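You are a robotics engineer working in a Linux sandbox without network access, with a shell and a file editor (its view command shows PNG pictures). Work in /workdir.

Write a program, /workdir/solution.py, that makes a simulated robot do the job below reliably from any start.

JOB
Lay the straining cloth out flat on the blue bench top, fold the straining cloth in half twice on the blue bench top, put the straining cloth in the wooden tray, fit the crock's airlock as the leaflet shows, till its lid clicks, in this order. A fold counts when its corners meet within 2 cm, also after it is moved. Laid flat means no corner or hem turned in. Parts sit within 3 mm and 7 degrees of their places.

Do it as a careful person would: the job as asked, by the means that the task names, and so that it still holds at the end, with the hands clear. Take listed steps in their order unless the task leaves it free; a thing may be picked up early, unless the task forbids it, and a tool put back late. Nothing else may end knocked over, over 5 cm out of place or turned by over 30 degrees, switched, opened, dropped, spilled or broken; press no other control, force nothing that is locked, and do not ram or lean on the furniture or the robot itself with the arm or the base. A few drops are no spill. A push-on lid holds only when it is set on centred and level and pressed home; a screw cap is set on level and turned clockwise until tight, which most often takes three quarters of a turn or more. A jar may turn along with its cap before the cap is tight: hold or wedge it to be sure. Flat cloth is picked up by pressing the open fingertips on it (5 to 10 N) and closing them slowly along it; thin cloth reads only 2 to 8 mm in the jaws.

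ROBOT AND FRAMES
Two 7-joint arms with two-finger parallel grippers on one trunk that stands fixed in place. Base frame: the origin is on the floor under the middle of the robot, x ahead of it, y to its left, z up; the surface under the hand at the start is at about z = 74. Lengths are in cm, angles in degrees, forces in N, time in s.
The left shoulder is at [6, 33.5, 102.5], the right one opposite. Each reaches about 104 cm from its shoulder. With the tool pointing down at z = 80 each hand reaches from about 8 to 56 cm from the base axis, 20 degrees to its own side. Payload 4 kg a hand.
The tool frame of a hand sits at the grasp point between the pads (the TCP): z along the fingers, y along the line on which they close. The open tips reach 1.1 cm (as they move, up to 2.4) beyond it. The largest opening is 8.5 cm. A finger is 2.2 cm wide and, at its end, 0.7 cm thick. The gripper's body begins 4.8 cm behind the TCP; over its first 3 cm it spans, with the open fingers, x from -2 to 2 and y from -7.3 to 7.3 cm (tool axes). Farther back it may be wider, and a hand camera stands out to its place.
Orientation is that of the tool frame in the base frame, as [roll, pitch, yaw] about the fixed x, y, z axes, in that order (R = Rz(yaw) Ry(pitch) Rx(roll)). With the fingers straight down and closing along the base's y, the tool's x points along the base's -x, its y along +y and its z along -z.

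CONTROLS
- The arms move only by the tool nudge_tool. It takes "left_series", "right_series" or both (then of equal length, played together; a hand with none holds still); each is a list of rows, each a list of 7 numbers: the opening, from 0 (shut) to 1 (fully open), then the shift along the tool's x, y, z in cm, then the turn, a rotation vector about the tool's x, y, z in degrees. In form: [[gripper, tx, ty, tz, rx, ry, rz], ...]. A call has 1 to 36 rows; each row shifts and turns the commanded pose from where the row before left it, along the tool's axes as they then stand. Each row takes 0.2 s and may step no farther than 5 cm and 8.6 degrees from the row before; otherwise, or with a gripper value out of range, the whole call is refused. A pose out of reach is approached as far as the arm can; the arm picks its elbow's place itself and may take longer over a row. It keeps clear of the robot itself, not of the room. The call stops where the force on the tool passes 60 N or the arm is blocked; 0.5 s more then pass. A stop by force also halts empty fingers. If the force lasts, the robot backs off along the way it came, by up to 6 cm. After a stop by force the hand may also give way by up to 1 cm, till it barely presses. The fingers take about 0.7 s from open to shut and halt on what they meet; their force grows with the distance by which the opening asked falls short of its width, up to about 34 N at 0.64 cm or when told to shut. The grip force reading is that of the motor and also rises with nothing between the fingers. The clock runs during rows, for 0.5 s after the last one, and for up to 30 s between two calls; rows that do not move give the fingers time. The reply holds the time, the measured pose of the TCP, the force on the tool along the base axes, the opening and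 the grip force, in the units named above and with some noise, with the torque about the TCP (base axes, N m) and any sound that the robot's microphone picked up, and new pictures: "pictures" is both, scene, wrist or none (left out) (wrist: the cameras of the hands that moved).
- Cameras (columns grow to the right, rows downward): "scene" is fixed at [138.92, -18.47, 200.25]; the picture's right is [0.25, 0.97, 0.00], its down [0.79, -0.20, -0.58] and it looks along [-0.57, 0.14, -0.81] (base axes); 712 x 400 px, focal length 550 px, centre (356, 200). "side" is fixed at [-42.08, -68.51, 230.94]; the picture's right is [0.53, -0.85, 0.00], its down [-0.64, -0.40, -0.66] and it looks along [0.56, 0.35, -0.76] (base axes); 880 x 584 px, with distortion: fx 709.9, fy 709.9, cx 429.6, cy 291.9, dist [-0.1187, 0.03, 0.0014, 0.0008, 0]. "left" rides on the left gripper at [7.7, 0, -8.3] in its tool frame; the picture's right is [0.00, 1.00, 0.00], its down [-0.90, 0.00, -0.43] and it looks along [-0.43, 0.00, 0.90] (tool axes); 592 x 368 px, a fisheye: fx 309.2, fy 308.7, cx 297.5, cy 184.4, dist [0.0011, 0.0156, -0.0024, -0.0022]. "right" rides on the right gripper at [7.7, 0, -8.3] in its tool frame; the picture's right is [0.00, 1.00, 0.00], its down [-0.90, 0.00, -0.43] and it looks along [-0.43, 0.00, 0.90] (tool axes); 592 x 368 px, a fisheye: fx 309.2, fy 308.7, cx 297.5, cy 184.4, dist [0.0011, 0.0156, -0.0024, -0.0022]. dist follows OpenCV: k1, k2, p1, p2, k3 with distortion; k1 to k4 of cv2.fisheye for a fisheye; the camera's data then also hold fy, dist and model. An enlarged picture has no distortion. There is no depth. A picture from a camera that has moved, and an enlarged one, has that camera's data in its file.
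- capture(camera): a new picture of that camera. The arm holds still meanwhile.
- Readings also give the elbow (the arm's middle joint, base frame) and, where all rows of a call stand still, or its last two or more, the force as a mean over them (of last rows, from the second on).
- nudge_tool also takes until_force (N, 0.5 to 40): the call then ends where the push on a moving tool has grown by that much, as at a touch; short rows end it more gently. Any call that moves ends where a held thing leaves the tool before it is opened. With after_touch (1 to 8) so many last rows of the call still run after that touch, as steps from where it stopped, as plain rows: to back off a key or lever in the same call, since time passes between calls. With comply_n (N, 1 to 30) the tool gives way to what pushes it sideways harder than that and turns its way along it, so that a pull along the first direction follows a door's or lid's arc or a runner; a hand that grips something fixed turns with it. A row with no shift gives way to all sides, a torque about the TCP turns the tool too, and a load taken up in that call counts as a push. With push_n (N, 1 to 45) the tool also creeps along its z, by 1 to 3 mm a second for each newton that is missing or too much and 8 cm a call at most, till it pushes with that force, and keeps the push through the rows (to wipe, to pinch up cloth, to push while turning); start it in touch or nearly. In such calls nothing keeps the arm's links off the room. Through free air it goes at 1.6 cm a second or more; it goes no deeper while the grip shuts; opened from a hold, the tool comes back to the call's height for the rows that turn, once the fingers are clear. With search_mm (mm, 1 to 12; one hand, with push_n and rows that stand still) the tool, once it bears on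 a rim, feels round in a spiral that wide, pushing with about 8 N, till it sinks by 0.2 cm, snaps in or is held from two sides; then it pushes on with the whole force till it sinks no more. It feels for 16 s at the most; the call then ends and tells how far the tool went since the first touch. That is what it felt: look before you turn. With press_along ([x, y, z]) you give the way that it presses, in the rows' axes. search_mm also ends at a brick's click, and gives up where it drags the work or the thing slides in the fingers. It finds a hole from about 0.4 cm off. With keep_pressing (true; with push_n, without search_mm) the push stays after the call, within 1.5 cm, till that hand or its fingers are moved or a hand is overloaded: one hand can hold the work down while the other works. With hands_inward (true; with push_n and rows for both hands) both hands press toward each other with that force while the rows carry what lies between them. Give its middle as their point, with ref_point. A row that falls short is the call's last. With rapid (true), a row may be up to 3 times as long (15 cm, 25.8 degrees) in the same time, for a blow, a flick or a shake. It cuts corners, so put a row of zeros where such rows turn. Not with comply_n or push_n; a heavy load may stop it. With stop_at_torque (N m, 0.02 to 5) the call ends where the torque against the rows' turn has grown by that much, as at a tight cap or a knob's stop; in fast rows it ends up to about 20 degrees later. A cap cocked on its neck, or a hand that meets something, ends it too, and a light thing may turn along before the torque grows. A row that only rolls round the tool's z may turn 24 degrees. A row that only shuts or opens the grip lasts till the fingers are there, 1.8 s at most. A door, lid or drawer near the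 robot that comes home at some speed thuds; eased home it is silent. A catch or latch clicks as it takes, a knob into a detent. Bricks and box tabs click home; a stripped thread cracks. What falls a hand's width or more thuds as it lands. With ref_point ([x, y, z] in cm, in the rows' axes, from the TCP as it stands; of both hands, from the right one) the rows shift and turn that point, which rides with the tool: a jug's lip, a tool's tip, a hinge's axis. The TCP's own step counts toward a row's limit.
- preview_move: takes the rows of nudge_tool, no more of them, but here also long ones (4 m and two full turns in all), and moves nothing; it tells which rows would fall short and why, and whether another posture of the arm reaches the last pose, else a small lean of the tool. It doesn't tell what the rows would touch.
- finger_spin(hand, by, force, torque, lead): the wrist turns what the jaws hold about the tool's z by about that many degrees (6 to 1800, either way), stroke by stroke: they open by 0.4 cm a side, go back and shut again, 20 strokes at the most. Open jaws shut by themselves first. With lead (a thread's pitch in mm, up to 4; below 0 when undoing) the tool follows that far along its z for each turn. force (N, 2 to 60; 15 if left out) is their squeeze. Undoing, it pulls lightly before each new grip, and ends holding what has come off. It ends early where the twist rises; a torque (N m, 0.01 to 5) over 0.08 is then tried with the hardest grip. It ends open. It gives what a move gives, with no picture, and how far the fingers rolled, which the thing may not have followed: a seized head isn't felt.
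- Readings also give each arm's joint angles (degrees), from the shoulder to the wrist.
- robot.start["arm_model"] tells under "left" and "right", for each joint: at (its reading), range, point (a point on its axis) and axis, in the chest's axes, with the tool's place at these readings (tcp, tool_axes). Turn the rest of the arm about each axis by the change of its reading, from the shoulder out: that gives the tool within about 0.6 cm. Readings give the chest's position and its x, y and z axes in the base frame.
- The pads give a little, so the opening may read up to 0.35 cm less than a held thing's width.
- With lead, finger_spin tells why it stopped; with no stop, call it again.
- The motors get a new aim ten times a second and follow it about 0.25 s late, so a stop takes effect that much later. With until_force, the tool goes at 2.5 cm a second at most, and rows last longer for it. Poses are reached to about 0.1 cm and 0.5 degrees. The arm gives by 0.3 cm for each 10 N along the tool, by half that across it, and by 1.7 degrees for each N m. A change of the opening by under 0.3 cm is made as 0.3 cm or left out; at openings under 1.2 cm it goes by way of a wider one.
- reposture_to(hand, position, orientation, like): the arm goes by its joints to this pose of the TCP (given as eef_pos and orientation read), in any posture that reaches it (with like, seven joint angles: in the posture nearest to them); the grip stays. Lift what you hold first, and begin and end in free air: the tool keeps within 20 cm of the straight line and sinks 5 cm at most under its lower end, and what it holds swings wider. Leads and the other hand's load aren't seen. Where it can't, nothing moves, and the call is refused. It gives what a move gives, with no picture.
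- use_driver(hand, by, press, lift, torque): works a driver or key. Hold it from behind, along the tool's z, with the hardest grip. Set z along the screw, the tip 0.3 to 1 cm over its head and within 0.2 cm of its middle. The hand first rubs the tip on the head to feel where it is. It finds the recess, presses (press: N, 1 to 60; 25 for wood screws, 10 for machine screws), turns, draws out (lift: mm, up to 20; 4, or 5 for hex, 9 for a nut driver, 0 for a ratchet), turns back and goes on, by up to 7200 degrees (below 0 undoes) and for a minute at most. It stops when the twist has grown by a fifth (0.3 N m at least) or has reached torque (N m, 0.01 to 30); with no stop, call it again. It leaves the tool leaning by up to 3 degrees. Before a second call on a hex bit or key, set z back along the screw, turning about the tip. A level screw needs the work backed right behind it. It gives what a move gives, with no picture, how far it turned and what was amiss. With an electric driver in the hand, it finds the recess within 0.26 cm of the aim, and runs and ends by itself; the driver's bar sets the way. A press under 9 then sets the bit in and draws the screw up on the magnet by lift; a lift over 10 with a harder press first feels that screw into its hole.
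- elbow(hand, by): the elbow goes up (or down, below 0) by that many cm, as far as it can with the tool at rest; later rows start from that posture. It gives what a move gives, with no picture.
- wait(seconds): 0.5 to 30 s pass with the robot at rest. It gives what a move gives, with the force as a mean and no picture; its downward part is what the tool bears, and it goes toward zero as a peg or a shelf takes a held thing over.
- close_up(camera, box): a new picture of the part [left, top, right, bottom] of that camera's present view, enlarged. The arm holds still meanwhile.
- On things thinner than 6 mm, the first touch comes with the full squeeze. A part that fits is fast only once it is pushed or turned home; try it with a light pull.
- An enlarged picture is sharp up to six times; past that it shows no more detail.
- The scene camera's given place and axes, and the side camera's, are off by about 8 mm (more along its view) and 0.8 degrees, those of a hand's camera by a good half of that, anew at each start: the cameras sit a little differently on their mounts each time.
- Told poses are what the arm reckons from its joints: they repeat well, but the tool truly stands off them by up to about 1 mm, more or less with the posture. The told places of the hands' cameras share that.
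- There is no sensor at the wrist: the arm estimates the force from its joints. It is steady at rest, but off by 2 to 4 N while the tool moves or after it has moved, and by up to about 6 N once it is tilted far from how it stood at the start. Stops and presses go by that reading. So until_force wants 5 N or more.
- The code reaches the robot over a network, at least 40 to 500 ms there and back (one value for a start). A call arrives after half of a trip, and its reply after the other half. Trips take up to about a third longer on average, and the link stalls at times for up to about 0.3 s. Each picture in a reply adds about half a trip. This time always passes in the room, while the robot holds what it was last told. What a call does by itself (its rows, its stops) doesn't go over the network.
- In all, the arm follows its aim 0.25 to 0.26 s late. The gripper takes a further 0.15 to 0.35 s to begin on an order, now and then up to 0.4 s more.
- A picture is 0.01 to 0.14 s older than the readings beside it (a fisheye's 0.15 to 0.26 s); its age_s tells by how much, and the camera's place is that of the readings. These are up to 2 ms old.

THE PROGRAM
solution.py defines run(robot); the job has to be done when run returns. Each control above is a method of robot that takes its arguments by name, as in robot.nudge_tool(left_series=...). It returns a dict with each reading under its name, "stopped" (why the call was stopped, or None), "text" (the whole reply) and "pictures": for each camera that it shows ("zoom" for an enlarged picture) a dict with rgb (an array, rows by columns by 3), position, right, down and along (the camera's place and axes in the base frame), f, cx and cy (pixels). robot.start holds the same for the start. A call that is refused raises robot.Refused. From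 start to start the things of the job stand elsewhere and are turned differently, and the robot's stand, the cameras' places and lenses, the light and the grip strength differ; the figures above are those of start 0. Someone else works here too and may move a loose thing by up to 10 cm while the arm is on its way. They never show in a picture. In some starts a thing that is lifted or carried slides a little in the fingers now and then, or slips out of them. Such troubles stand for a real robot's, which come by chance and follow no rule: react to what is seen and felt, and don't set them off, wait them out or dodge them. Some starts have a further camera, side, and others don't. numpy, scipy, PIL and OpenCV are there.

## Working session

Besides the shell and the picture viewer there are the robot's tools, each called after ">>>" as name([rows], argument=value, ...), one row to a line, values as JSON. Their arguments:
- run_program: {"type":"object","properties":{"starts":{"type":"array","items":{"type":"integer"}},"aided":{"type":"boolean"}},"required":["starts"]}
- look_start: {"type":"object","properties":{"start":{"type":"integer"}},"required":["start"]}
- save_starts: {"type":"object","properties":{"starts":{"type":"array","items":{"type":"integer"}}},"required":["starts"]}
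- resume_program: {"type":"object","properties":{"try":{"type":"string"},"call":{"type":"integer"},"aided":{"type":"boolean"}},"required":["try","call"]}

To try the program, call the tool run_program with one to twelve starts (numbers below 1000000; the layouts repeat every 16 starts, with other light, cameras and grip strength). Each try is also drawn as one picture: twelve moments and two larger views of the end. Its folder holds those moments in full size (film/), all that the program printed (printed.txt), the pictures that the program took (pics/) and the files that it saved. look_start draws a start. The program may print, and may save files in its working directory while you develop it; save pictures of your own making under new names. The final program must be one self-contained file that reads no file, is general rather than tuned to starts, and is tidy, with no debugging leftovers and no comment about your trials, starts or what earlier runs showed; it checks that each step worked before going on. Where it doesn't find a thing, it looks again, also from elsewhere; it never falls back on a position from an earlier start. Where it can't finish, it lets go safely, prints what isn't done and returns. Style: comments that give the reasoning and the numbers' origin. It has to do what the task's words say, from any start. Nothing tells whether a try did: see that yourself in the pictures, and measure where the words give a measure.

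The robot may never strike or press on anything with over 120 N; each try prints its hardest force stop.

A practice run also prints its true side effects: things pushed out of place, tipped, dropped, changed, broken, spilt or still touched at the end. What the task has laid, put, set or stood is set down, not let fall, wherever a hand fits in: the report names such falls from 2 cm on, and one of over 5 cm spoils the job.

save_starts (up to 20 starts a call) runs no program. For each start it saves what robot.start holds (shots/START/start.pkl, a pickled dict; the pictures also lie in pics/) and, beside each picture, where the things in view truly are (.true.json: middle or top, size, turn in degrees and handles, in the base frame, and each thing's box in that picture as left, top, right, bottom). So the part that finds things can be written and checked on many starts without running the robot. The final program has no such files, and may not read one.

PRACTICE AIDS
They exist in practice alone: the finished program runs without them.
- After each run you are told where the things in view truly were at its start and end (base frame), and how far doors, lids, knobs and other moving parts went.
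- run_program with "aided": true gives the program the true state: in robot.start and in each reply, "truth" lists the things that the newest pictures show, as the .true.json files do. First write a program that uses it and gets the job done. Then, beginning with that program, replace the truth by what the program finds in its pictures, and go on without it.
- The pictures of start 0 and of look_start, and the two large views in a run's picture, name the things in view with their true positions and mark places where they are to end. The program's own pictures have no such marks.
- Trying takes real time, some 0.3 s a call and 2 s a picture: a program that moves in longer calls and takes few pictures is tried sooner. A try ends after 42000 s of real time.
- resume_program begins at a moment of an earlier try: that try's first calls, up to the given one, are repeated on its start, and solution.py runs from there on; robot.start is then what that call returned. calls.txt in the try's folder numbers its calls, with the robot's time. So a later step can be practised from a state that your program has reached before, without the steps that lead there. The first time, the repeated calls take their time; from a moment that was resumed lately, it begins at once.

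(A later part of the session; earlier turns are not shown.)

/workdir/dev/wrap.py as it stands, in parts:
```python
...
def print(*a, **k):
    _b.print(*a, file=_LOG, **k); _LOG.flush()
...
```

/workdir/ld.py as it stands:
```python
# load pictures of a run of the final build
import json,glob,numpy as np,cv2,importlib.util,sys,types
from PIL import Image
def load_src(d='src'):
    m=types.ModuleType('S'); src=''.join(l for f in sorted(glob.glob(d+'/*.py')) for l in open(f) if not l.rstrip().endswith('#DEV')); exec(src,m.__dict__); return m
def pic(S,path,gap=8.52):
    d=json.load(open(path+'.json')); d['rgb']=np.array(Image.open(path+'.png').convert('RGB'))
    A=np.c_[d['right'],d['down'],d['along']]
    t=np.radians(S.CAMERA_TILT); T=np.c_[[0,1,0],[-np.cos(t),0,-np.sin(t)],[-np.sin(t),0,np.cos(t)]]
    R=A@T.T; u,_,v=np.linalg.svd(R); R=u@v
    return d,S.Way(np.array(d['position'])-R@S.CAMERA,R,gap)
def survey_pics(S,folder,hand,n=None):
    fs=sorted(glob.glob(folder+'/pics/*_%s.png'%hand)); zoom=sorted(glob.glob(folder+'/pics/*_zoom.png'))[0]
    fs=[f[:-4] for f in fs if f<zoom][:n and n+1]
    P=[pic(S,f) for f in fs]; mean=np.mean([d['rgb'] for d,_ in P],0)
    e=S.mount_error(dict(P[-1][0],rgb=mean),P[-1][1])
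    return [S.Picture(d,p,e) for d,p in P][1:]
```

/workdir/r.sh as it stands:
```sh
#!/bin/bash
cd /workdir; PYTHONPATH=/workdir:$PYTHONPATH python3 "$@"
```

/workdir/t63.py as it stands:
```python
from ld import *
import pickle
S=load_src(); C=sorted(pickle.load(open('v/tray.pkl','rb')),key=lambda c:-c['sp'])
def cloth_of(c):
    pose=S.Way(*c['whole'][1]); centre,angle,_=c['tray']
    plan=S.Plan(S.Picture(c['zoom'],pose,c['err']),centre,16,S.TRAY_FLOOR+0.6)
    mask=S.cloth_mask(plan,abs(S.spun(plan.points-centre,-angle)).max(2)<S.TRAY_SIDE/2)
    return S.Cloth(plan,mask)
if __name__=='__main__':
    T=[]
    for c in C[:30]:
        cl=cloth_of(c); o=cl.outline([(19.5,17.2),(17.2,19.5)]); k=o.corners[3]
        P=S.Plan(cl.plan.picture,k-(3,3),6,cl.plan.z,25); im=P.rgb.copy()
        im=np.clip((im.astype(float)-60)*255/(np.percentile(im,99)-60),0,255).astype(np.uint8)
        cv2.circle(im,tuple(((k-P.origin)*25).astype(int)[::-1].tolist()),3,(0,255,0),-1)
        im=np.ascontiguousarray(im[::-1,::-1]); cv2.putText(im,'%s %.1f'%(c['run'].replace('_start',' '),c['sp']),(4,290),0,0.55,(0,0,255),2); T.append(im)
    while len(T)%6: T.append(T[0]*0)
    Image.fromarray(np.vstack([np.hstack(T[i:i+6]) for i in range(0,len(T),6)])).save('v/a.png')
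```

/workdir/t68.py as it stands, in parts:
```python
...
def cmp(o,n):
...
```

View /workdir/v/a.png

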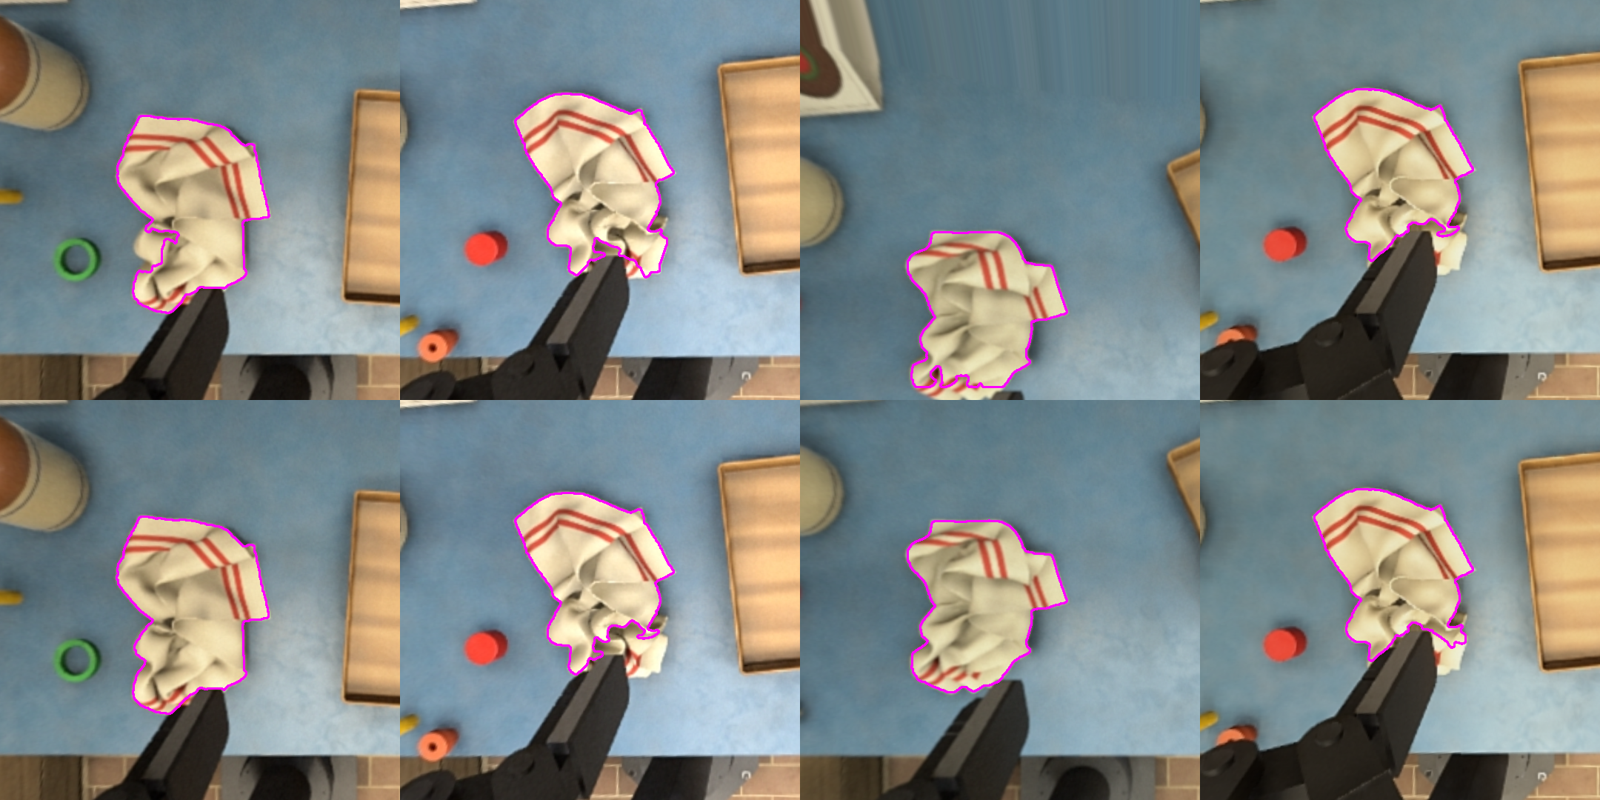

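```bash
cd /workdir && cat t67.py && cat > t70.py <<'E'
from t68 import *
if __name__=='__main__':
    F,O,N=pickle.load(open('v/t68.pkl','rb')); K=[i for i,f in enumerate(F) if '038_' in f]
    for g in ((1.1,1,0.9),(0.9,1,1.1)):
        with mp.Pool(2) as p: M=p.map(job,[('src',F[i],g) for i in K])
        for i,m in zip(K,M): print(F[i][5:],m['castleft'],m['castright'],cmp(N[i],m))
E
time OMP_NUM_THREADS=1 timeout 400 ./r.sh t70.py
```

```text
from t63 import *
for c in C:
    cl=cloth_of(c); o=cl.outline([(19.5,17.2),(17.2,19.5)]); print(c['run'],'true %.2f splay %.2f'%(c['sp'],cl.splay(o)))
038_start400 [0.2  0.09] [0.22 0.1 ]  bench 0.00 tray 0.00 heap 0.01 area 300/301 things 7/7 0.06
038_start401 [0.06 0.01] [0.02 0.  ]  bench 0.00 tray 0.00 heap 0.02 area 354/355 things 7/7 0.03
038_start402 [0.27 0.12] [0.21 0.09]  bench 0.01 tray 0.02 heap 0.02 area 381/382 things 7/7 0.17
038_start403 [0.15 0.09] [0.19 0.06]  bench 0.01 tray 0.01 heap 0.01 area 317/318 things 7/7 0.05
038_start404 [0.3  0.13] [0.23 0.08]  bench 0.00 tray 0.00 heap 0.28 area 380/362 things 7/7 0.05
038_start405 [0.13 0.05] [0.15 0.05]  bench 0.00 tray 0.01 heap 0.06 area 402/400 things 7/7 0.03
038_start406 [0.16 0.08] [0.19 0.08]  bench 0.00 tray 0.02 heap 0.05 area 309/308 things 7/7 0.05
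038_start407 [0.14 0.06] [0.2  0.09]  bench 0.02 tray 0.00 heap 0.02 area 334/336 things 7/7 0.10
038_start408 [0.12 0.05] [0.1  0.04]  bench 0.12 tray 0.02 heap 0.02 area 396/396 things 7/7 0.13
038_start409 [0.17 0.07] [0.14 0.05]  bench 0.06 tray 0.11 heap 0.08 area 334/336 things 7/7 0.15
038_start410 [0.42 0.21] [0.18 0.05]  bench 0.00 tray 0.00 heap 0.00 area 343/343 things 7/7 0.06
038_start411 [0.27 0.14] [0.29 0.13]  bench 0.24 tray 0.05 heap 0.01 area 383/386 things 7/7 0.07
038_start400 [-0.2  -0.11] [-0.17 -0.1 ]  bench 0.05 tray 0.50 heap 0.01 area 300/300 things 7/7 0.07
038_start401 [-0.34 -0.18] [-0.37 -0.2 ]  bench 0.01 tray 0.02 heap 0.02 area 354/353 things 7/7 0.07
038_start402 [-0.13 -0.07] [-0.18 -0.1 ]  bench 0.24 tray 0.03 heap 0.26 area 381/369 things 7/7 0.31
038_start403 [-0.25 -0.1 ] [-0.2  -0.14]  bench 0.00 tray 0.02 heap 0.02 area 317/317 things 7/7 0.09
038_start404 [-0.1  -0.06] [-0.17 -0.11]  bench 0.04 tray 0.00 heap 0.06 area 380/378 things 7/7 0.07
038_start405 [-0.26 -0.15] [-0.25 -0.15]  bench 0.00 tray 0.02 heap 0.00 area 402/402 things 7/7 0.09
038_start406 [-0.24 -0.11] [-0.2  -0.12]  bench 0.01 tray 0.50 heap 0.03 area 309/308 things 7/7 0.10
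038_start407 [-0.25 -0.14] [-0.2  -0.11]  bench 0.22 tray 0.02 heap 0.03 area 334/335 things 7/7 0.13
038_start408 [-0.27 -0.15] [-0.29 -0.15]  bench 0.11 tray 0.50 heap 0.02 area 396/396 things 7/7 0.09
038_start409 [-0.23 -0.13] [-0.26 -0.15]  bench 0.05 tray 0.50 heap 0.01 area 334/334 things 7/7 0.08
038_start410 [0.02 0.02] [-0.21 -0.15]  bench 0.00 tray 0.01 heap 0.01 area 343/343 things 7/7 0.14
038_start411 [-0.13 -0.06] [-0.11 -0.07]  bench 0.22 tray 0.11 heap 0.42 area 383/368 things 7/7 0.11
real	0m21.090s
user	0m39.539s
sys	0m1.708s
```

```bash
cd /workdir && cat mock2.py | head -120; sed -n 500,640p src/h_cloth.py
```

```text
import sys,pickle,json,types,collections
from dv import *
import kin,t4,builtins
import dv; G=dv.__dict__
G["peek"]=G["force_restart"]=G["note"]=G["wrists"]=G["_cloth"]=lambda *a:None; G["corner_near"]=lambda p,g,*a:g
NAMES={'crock':'cider crock','ring':'green neck ring','lid':'red airlock lid','block':'drilled block','bung':'rubber bung','cup':'airlock cup','float':'yellow float'}
LIM=np.array([175,126,175,141,175,117,175])
def where():
    f=sys._getframe(2); n=[]
    while f and f.f_code.co_name!='run':
        if f.f_code.co_name not in('play','go','go_warily','aim','<lambda>','g'): n.append(f.f_code.co_name)
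        f=f.f_back
    return n[0] if n else 'run'
class Mock:
    class Refused(Exception): pass
    def __init__(s,i):
        s.T=pickle.load(open('/tmp/layouts.pkl','rb'))[i]; s.start=pickle.load(open('shots/%d/start.pkl'%i,'rb')); s.st=dict(s.start,stopped=None,text='snap'); s.bad=collections.defaultdict(float); s.times=collections.defaultdict(float)
        s.q={h:np.array(s.start[h+'_joint angles']) for h in HANDS}; tb=s.T['blue bench top_top']['top']; s.bench=Bench(tb[0]-34.8,tb[1]-62.8,tb[1]+62.8)
        s.things={n:np.array(s.T[m]['centre'][:2]) for n,m in NAMES.items()}; s.solid=0.3; s.site=None; s.name=None; s.lane=0; s.lanes=[]
    def flag(s,k,v):
        if v>0: s.bad[k]=max(s.bad[k],round(float(v),1))
    def nudge_tool(s,**k):
        json.dumps(k); w=where(); hs=[h for h in HANDS if h+'_series' in k]; n=len(k[hs[0]+'_series']); assert 0<n<=36
        if os.environ.get('LOW') and w=='shift_part' and 'until_force' not in k: builtins.print(w,n,np.round(s.st['left_eef_pos']-np.array([s.bench.edge,0,74])))
        cur={h:Way(np.array(s.st[h+'_eef_pos']),Rot.from_euler('xyz',s.st[h+'_orientation'],degrees=True).as_matrix(),s.st[h+'_finger_gap']) for h in HANDS}
        s.st['stopped']=None
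        if w=='pinch_pass' and 'until_force' in k: n=max(1,n-3); s.st['stopped']='touch'
        for j in range(n):
            for h in hs:
                r=k[h+'_series'][j]; assert 0<=r[0]<=1 and np.linalg.norm(r[1:4])<=5 and np.linalg.norm(r[4:])<=8.6,r
                c=cur[h]; cur[h]=c=Way(c.p+c.R@r[1:4],c.R@Rot.from_rotvec(r[4:],degrees=True).as_matrix(),r[0]*8.5)
                q0=s.q[h]; s.q[h]=t4.ik(h,q0,c.p,c.R); e=distance(kin.fk(h,s.q[h])[0],c.p)*3
                s.flag((w,h,'ik'),e-1); s.flag((w,h,'jump'),abs(s.q[h]-q0).max()-45)
                for a in range(7): s.flag((w,h,'j%d'%(a+1)),abs(s.q[h][a])-LIM[a])
                if s.site and s.site.tray and w not in('insert','seat_home','push'):
                    s.flag((w,h,'things'),0.7-clearance(c,posts_of({a:b for a,b in s.site.things.items() if a!=s.name})))
                    if os.environ.get('G') and clearance(c,posts_of({a:b for a,b in s.site.things.items() if a!=s.name}))<0.7:
                        C,r=hand_balls(c); gs=[(min(clearance(c,posts_of({a:b})) for _ in [0]),a) for a,b in s.site.things.items() if a!=s.name]; g,a=min(gs)
                        builtins.print('%.0f'%s.st['time'],w,h,j,n,a,round(g,1),'thing',(s.site.things[a]-(s.bench.edge,s.bench.left-62.8)).round(1),'tip',(c.p+2.4*c.R[:,2]-(s.bench.edge,s.bench.left-62.8,74)).round(1),'z',c.R[:,2].round(2))
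                    if w!='move_tray': s.flag((w,h,'tray'),0.2-clearance(c,tray_posts(s.site.tray)))
                    if os.environ.get('T') and w!='move_tray' and clearance(c,tray_posts(s.site.tray))<0.2:
                        C,r=hand_balls(c); Pp=np.array(tray_posts(s.site.tray)); d=np.hypot(np.maximum(0,distance(C[:,None,:2],Pp[None,:,:2])-1.2),np.maximum(0,C[:,None,2]-TRAY_TOP))-r[:,None]; b=d.min(1).argmin()
                        builtins.print(w,h,'ball',b,(C[b]-np.r_[s.site.tray.centre,TRAY_TOP]).round(1),r[b],d.min().round(1))
                C,r=hand_balls(c); C,r=C[[3,4,8,9]+list(range(10,18))],r[[3,4,8,9]+list(range(10,18))]
                dx,dz=s.bench.edge-C[:,0],C[:,2]-TOP
                s.flag((w,h,'bench'),0.1-(np.where((dx>0)&(dz>0),np.hypot(dx,dz),np.maximum(dx,dz))-r).min())
                gg=np.where((dx>0)&(dz>0),np.hypot(dx,dz),np.maximum(dx,dz))-r
                if os.environ.get('B') and gg.min()<0.1: builtins.print(w,h,j,n,'ball',gg.argmin(),gg.min().round(1),(c.p+2.4*c.R[:,2]-(s.bench.edge,0,74)).round(1),(C[gg.argmin()]-(s.bench.edge,0,74)).round(1))
                P=kin.fk(h,s.q[h])[2]; s.flag((w,h,'wall'),P[3:,1].max()+3-s.bench.left)
                s.flag((w,h,'trunk'),16-np.hypot(*P[5,:2]))
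            s.flag((w,'hands'),1-arms_apart(arm_balls('left',cur['left']),arm_balls('right',cur['right'])))
            if os.environ.get('H') and arms_apart(arm_balls('left',cur['left']),arm_balls('right',cur['right']))<0: builtins.print('%.0f'%s.st['time'],w,hs,j,n,cur['left'].p.round(),cur['right'].p.round(),round(arms_apart(arm_balls('left',cur['left']),arm_balls('right',cur['right'])),1),'hand-hand',round(arms_apart(hand_balls(cur['left']),hand_balls(cur['right'])),1),'hand-arm',round(min(arms_apart(hand_balls(cur['left']),arm_balls('right',cur['right'])),arms_apart(arm_balls('left',cur['left']),hand_balls(cur['right']))),1))
        for h in hs:
            s.st[h+'_eef_pos']=list(cur[h].p); s.st[h+'_orientation']=list(Rot.from_matrix(cur[h].R).as_euler('xyz',degrees=True)); s.st[h+'_joint angles']=list(s.q[h])
            solid={'move_tray':0.75}.get(w,0.3) if s.name is None else width_of(PARTS[s.name])
            s.st[h+'_finger_gap']=max(solid,cur[h].gap); s.st[h+'_gripper_force']=22
        if os.environ.get('LOSE') and w=='pinch_pass' and 'until_force' in k and not hasattr(s,'lost'): s.lost=1; s.st[os.environ['LOSE']+'_finger_gap']=0
        if os.environ.get('V'): builtins.print('%-16s'%w,*['%s %s p%s ey%.0f'%(h[0],s.q[h].round().astype(int).tolist(),cur[h].p.round().astype(int).tolist(),kin.fk(h,s.q[h])[2][3,1]) for h in hs])
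        dt=n*0.2+0.75; s.st['time']+=dt; s.times[w]+=dt; assert s.st['time']<1900,s.out[:5]; return dict(s.st)
    def reposture_to(s,hand,position,orientation,like):
        s.flag(('reposture',hand,str(s.q[hand].round())),1); s.q[hand]=kin.ik(hand,like,np.array(position),downward(),40)[0]
        s.st[hand+'_eef_pos']=position; s.st[hand+'_orientation']=orientation; s.st[hand+'_joint angles']=list(s.q[hand]); return dict(s.st)
    def elbow(s,hand,by):
        s.q[hand]=t4.elbow_up(hand,s.q[hand]); s.st[hand+'_joint angles']=list(s.q[hand]); s.st['time']+=2; s.times['elbow']+=2; return dict(s.st)
    def capture(s,camera): s.st['time']+=0.6; return s.start
    def close_up(s,camera,box): s.st['time']+=0.6; return {'pictures':{'zoom':s.start['pictures'][camera]}}
class FakeCloth:
    def __init__(s,centre,size,angle=0,open=1,gaps=(0,0,0,0)):
        s.centre=np.array(centre,float); s.size=np.array(size,float); s.angle=angle; s.open=open; s.gaps=np.array(gaps,float); s.mask=np.zeros((2,2),bool); s.points=np.zeros((2,2,2)); s.plan=s
        s.corners=s.centre+spun(np.array([(-1,1),(-1,-1),(1,-1),(1,1)])*s.size/2,angle)
        s.rim=np.concatenate([np.linspace(s.corners[k-1],s.corners[k],100) for k in range(4)])
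    def at(s,m,p): return (abs(spun(p-s.centre,-s.angle))<s.size/2).all(-1)*1.0
    def outline(s,sizes):
        c=s.corners.copy(); tips=np.array([p+unit(s.centre-p)*g for p,g in zip(c,s.gaps)]); return Outline(c,s.angle,s.size,tips,s.gaps,0)
    def front(s,depth): return s.outline(0)
    def hem_ends(s): return [(s.centre+(3,8),np.array([0,1.])),(s.centre+(-2,-8),np.array([0,-1.]))]
def trial(i,deep):
    M=Mock(i); b=M.bench; e=b.edge; t=M.T['wooden tray_top']; tray=Tray(np.array(t['top'][:2]),wrap(t['yaw'],90),np.array([26.5,26.5]))
    heap=FakeCloth(M.T['straining cloth']['centre'][:2],(17,19),0,0.24)
    G['find_bench']=lambda p:b; G['find_tray']=lambda p,_:M.site.tray if M.site else tray; G['edge_near']=lambda *a:e
    G['find_things']=lambda p,b,known=(),skip=():{a:c for a,c in M.things.items() if a not in skip}
    Eyes.calibrate=lambda s,h:s.plain[h][1:]
    Site.cloth_in=lambda s,*a:(setattr(M,'site',s),M.cloth)[1]; M.cloth=heap
    D,W=(LENGTH,WIDTH) if deep else (WIDTH,LENGTH)
    def seq(lane):
        yield FakeCloth((e+22,lane),(D,W),10,0.6,(9,2,4,12))
        yield FakeCloth((e+22,lane),(W,D),-5,0.7,(2,9,12,4))
        yield FakeCloth((e+22,lane),(D,W),-5,0.8,(3,3,9,9))
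        yield FakeCloth((e+22,lane),(D,W),4,0.9,(1,1,3,3))
        yield FakeCloth((e+D/2+1.5,lane),(D,W),0,1,(1.3,1.3,1.3,1.3))
        yield FakeCloth((e+D/2+1.5,lane),(D,W))
    def hook(name,after,before=None):
        f=getattr(ClothWork,name+'0',getattr(ClothWork,name)); setattr(ClothWork,name+'0',f)
        def g(s,*a,**k):
            r=f(s,*a,**k); after(s,r,*a); return r
        g.__name__=name; setattr(ClothWork,name,g)
    def chosen(s,r,*a):
        M.lanes.append('%d/%d'%(round(s.lane-b.left+62.8),s.dip)); M.lane=s.lane
        if not hasattr(M,'seq'): M.seq=seq(s.lane)
    def nxt(s,r,*a): M.cloth=next(M.seq)
    def slid(s,r,spots,pivot,target,turn):
        c=M.cloth; size,ang=c.size,c.angle+turn
        if abs(ang)>45: size,ang=size[::-1],wrap(ang,90)
        M.cloth=FakeCloth(target+spun(c.centre-pivot,turn),size,ang,c.open,c.gaps)
    def let(s,r,*a):
        if sys._getframe(2).f_code.co_name=='fold':
            c=M.cloth; M.cloth=FakeCloth(c.centre-(PULL,0)+spun((c.size[0]/4,0),c.angle),c.size*(0.5,1),c.angle)
    hook('turn_back',lambda s,r,o,k:k==3 and nxt(s,r)); hook('choose_lane',chosen); hook('pinch_pass',nxt); hook('face_pass',nxt); hook('slide',slid); hook('let_go_of_faces',let)
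    def in_tray(s):
        s.see_tray(); M.ins=getattr(M,'ins',0)+1
        return FakeCloth(s.tray.centre,(D/2,W/2),0,0.25,[3*bool(os.environ.get('OUT') and M.ins==1)]*4)
    Site.see_cloth_in_tray=in_tray
    if os.environ.get('OUT'):
        def again(s,r,*a):
            M.cloth=FakeCloth((e+D/2+1.5,s.lane),(D,W)); assert M.st['time']<1100
        hook('reshuffle',again)
    def locate(s,guess,edges,reach,rise=0.0,trust=0.3,axis=UP,**k):
        s.eyes.enlarged('left',guess,4); return Circle(guess,axis,0.2 if guess[2]<82 and abs(M.axes[M.name][2])<0.5 else 0.9)
    Airlock.locate=locate
    rng=np.random.default_rng(i); M.axes={n:UP for n in PARTS}
            repeats = 3 if front and front.size[1] > outline.size[1] - 2 else 1
            try:
                if len(moves) - since > (6 if outline else 2):
                    best = 0
                    moves.append('lift')
                    self.reshuffle(cloth)
                elif spread and outline.gaps.max() < 2.2 and moves[-1:] == ['faces']:
                    moves.append('stroke')
                    for k in np.flatnonzero(outline.gaps > allowed):
                        self.turn_back(outline, k)
                elif (front and front.gaps[:2].max() < 1.7 and front.size[1] > 23
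                      and moves[-repeats:] != ['faces'] * repeats):
                    moves.append('faces')
                    self.face_pass(front)
                else:
                    side, pinches = self.best_side(cloth, outline, moves[since:])
                    moves.append(side)
                    if pinches:
                        self.pinch_pass(pinches)
                    else:
                        self.reshuffle(cloth)
            except Trouble as trouble:
                print('Laying the cloth flat:', trouble)
                self.lay_down()
        raise Trouble('the cloth would not lie flat')

    # ---- folding and putting away

    def fold(self, outline, grip):
        """Fold the near side onto the far one. Returns the new outline."""
        arms, second = self.arms, grip is DOUBLE
        outline, tips = self.take_corners(outline, grip, self.see)
        tips = self.both(lambda hand: tips[hand] - (PULL, 0))
        far, forward = dict(zip(HANDS, outline.corners[:1:-1] - (PULL, 0))), heading(outline.angle)

        def ways(hand):
            corner, ahead, outside, last = far[hand], grip.ahead, grip.outside * SIDE[hand], grip.release
            if second and hand == 'right':              # the corners meet on the left; here a bend lands on a bend
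                corner, ahead, outside = far['left'], ahead + 1.5, grip.outside + distance(*tips.values())
                last = BEND + 1
            return fold_ways(hand, tips[hand], corner - ahead * forward - outside * across(forward), last, self.dip,
                             LOW_ARCH if second else HIGH_ARCH)

        arms.go(self.both(lambda hand: [face_hold(hand, tips[hand], 0.6, LOW_DIP, 0, TOE / 2)]), 0.7, 1)
        peek('pulled')  #DEV
        arms.go_warily(self.both(lambda hand: ways(hand)[:4]), 2.5)
        self.check_hold()
        arms.go(self.both(lambda hand: ways(hand)[4:6]), 2, 0.7)
        # The far corners have moved with the pull. From here each hand's camera sees its own.
        counting = ['left'] if second else HANDS
        for hand in counting:
            seen = corner_near(self.site.eyes.whole(hand), far[hand], -forward, -SIDE[hand] * across(forward))
            print('FAR', hand, seen, 'was', outline.corners[3 - HANDS.index(hand)], _cloth())  #DEV
            far[hand] = (seen + far[hand]) / 2 if second else seen          # from so low, two layers blur the corner
        arms.go(self.both(lambda hand: ways(hand)[6:]), 1.5, 0.4)
        self.check_hold()
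        self.let_go_of_faces(bend=second)
        folded = self.see(outline.size * (0.5, 1))
        # Corners that miss each other by d make the whole wider by d, or deeper by half of it; the bend takes 1 cm.
        # One that goes too far also shows as such.
        _, right, far_side, left = sides_of(folded)
        depth, width = outline.size[0], sides_of(outline)[2] if second else outline.size[1]
        misses = [far_side - width, 2 * right + 1 - depth, 2 * left + 1 - depth]
        beyond = [distance(corner, far[hand]) for hand, corner in zip(counting, folded.corners[:1:-1])]
        print('MISSES', np.array(misses), np.array(beyond))  #DEV
        curled = not second and folded.gaps.max() > 1.2                     # as when laying flat
        if curled or max(misses) > MISS or max(beyond) > MISS + 0.6:        # the lower layer gets dragged on a little
            raise Trouble('the corners of the fold do not meet')
        if min(misses) < 0.8 - MISS:                    # what is short lies in a pleat, and comes out when carried
            raise Trouble('the fold has a pleat')
        return folded

    def fold_twice(self, outline):
        return self.fold(self.quarter_turn(self.fold(outline, SINGLE), self.see), DOUBLE)

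    def put_in_tray(self, packet):
        """Turn the packet so that the left hand can hold its four corners together, and draw it in over the wall."""
        site, size = self.site, packet.size[::-1]
        behind = self.edge - PACKET.overhang + size[0] + 2.5 + TRAY_SIDE / 2
        tips = self.take_corners(self.quarter_turn(packet, self.see_front), PACKET, self.see_front,
                                 lambda: site.move_tray((behind, self.lane), 0))[1]
        (x, y), wall = site.tray.centre - (self.edge, 0), TRAY_TOP - TOP
        end = x + size[0] / 2 - PACKET.ahead
        self.draw_by_faces(tips, y - 0.5, [(-3.2, 22), (-3.2, 13)],
                           [(3, wall + 2), (x - 7, wall + 2), (end - 3, PACKET.release), (end, PACKET.release)])
        self.let_go_of_faces(bend=True)
        self.pat(self.check_in_tray(size, MISS, math.inf).corners[3] - 1.6)
        # A miss makes it longer by half, as after folding. Of the miss allowed, the layers' height takes 0.3 cm.
        self.check_in_tray(size, MISS / 2 + 0.1, MISS - 0.3)

    def pat(self, xy):
        """The upper corners keep the slope that they had in the fingers. Pressing lays them down."""
        arms, R = self.arms, sideways('left', 80)
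        arms.rest(['right'])
        arms.go({'left': [pressing('left', xy, height, R) for height in (20, 5)]})
        arms.play({'left': [pressing('left', xy, 1.5, R)]}, 1.1)
        arms.play({'left': [Way(rows=10)]}, push_n=8, press_along=self.down(['left']))
        peek('pinned')  #DEV
        arms.play({'left': [arms.shifted('left', 1.5 * UP), arms.shifted('left', 10 * UP)]})
        peek('patted')  #DEV

    def check_in_tray(self, size, larger, splay):
        """The packet's outline. If it is larger or splayed by more than given, it goes back on the bench."""
        cloth = self.site.see_cloth_in_tray()
        outline = cloth and cloth.outline([size])
        note(cloth, outline)  #DEV
        print('SPLAY', outline and cloth.splay(outline))  #DEV
        if (not outline or outline.gaps.max() > MISS + 0.5 or cloth.splay(outline) > splay
                or max(outline.spill, *(sides_of(outline) - np.tile(size[::-1], 2))) > larger):
            if cloth:
                self.reshuffle(cloth)
            raise Trouble('the cloth does not lie folded in the tray')
        return outline
```

```bash
cd /workdir && cat t63.py | head -20; grep -n "Plan(\|\.warm\|\.coloured\|\.bench()\|coloured_like" src/e_circle.py src/i_airlock.py src/h_cloth.py; sed -i 's/    def front(s,depth): return s.outline(0)/    def front(s,depth): return s.outline(0)\n    def splay(s,o): return 1.0/' mock2.py && ./mk.sh dev && OMP_NUM_THREADS=1 timeout 300 ./r.sh mock2.py 1 2 7 2>&1 | tail -20 | cut -c1-400
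```

```text
from ld import *
import pickle
S=load_src(); C=sorted(pickle.load(open('v/tray.pkl','rb')),key=lambda c:-c['sp'])
def cloth_of(c):
    pose=S.Way(*c['whole'][1]); centre,angle,_=c['tray']
    plan=S.Plan(S.Picture(c['zoom'],pose,c['err']),centre,16,S.TRAY_FLOOR+0.6)
    mask=S.cloth_mask(plan,abs(S.spun(plan.points-centre,-angle)).max(2)<S.TRAY_SIDE/2)
    return S.Cloth(plan,mask)
if __name__=='__main__':
    T=[]
    for c in C[:30]:
        cl=cloth_of(c); o=cl.outline([(19.5,17.2),(17.2,19.5)]); k=o.corners[3]
        P=S.Plan(cl.plan.picture,k-(3,3),6,cl.plan.z,25); im=P.rgb.copy()
        im=np.clip((im.astype(float)-60)*255/(np.percentile(im,99)-60),0,255).astype(np.uint8)
        cv2.circle(im,tuple(((k-P.origin)*25).astype(int)[::-1].tolist()),3,(0,255,0),-1)
        im=np.ascontiguousarray(im[::-1,::-1]); cv2.putText(im,'%s %.1f'%(c['run'].replace('_start',' '),c['sp']),(4,290),0,0.55,(0,0,255),2); T.append(im)
    while len(T)%6: T.append(T[0]*0)
    Image.fromarray(np.vstack([np.hstack(T[i:i+6]) for i in range(0,len(T),6)])).save('v/a.png')
src/i_airlock.py:46:    part, own = PARTS[name], coloured_like(plan, name)
src/i_airlock.py:48:        own &= ~coloured_like(plan, 'float')
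src/i_airlock.py:174:        found = lying(Plan(self.eyes.enlarged('left', middle, 8), middle, 8, middle[2]), name)
2282 solution.py
2 edge 37.2 yb -5 lane -13 t 721 ['-18/58', '-12/50', '-12/50', '-13/50', '-13/50'] ['SPLAY 1.0', 'SPLAY 1.0', 'LIFT ring 19.0 [0. 0. 3.]', 'LIFT bung 23.6 [0. 0. 3.]', 'cup cost 0.3', 'LIFT cup 14.0 [ 2. -4.  3.]', 'LIFT float 27.2 [0. 0. 3.]', 'LIFT lid 25.9 [0. 0. 3.]', 'Done.'] 
     pinch.hands=0.6 let_go.right.tray=0.8 let_go_of_faces.right.tray=0.2 turn_back.right.tray=2.0
7 edge 42.2 yb 5 lane -7 t 714 ['-14/50', '-7/50', '-7/50', '-7/50', '-7/50'] ['SPLAY 1.0', 'SPLAY 1.0', 'LIFT ring 14.2 [2. 0. 3.]', 'LIFT bung 12.9 [3. 0. 3.]', 'cup cost 0.3', 'LIFT cup 13.5 [2. 0. 7.]', 'LIFT float 15.1 [0. 0. 3.]', 'LIFT lid 25.3 [0. 0. 3.]', 'Done.'] 
     turn_back.right.tray=0.2 grip.left.things=0.2
{'survey': 7, 'measure_edge': 2, 'see_tray': 20, 'move_tray': 37, 'see_cloth': 56, 'pinch': 47, 'pinch_pass': 59, 'let_go': 9, 'slide': 62, 'take_corners': 60, 'elbow': 26, 'draw_by_faces': 32, 'let_go_of_faces': 22, 'rest': 23, 'turn_back': 51, 'fold': 26, 'pat': 9, 'make_room': 2, 'see_things': 4, 'come_over': 22, 'grip': 24, 'lift': 18, 'sight': 6, 'insert': 25, 'seat_home': 22, 'push': 15, 'fi
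```

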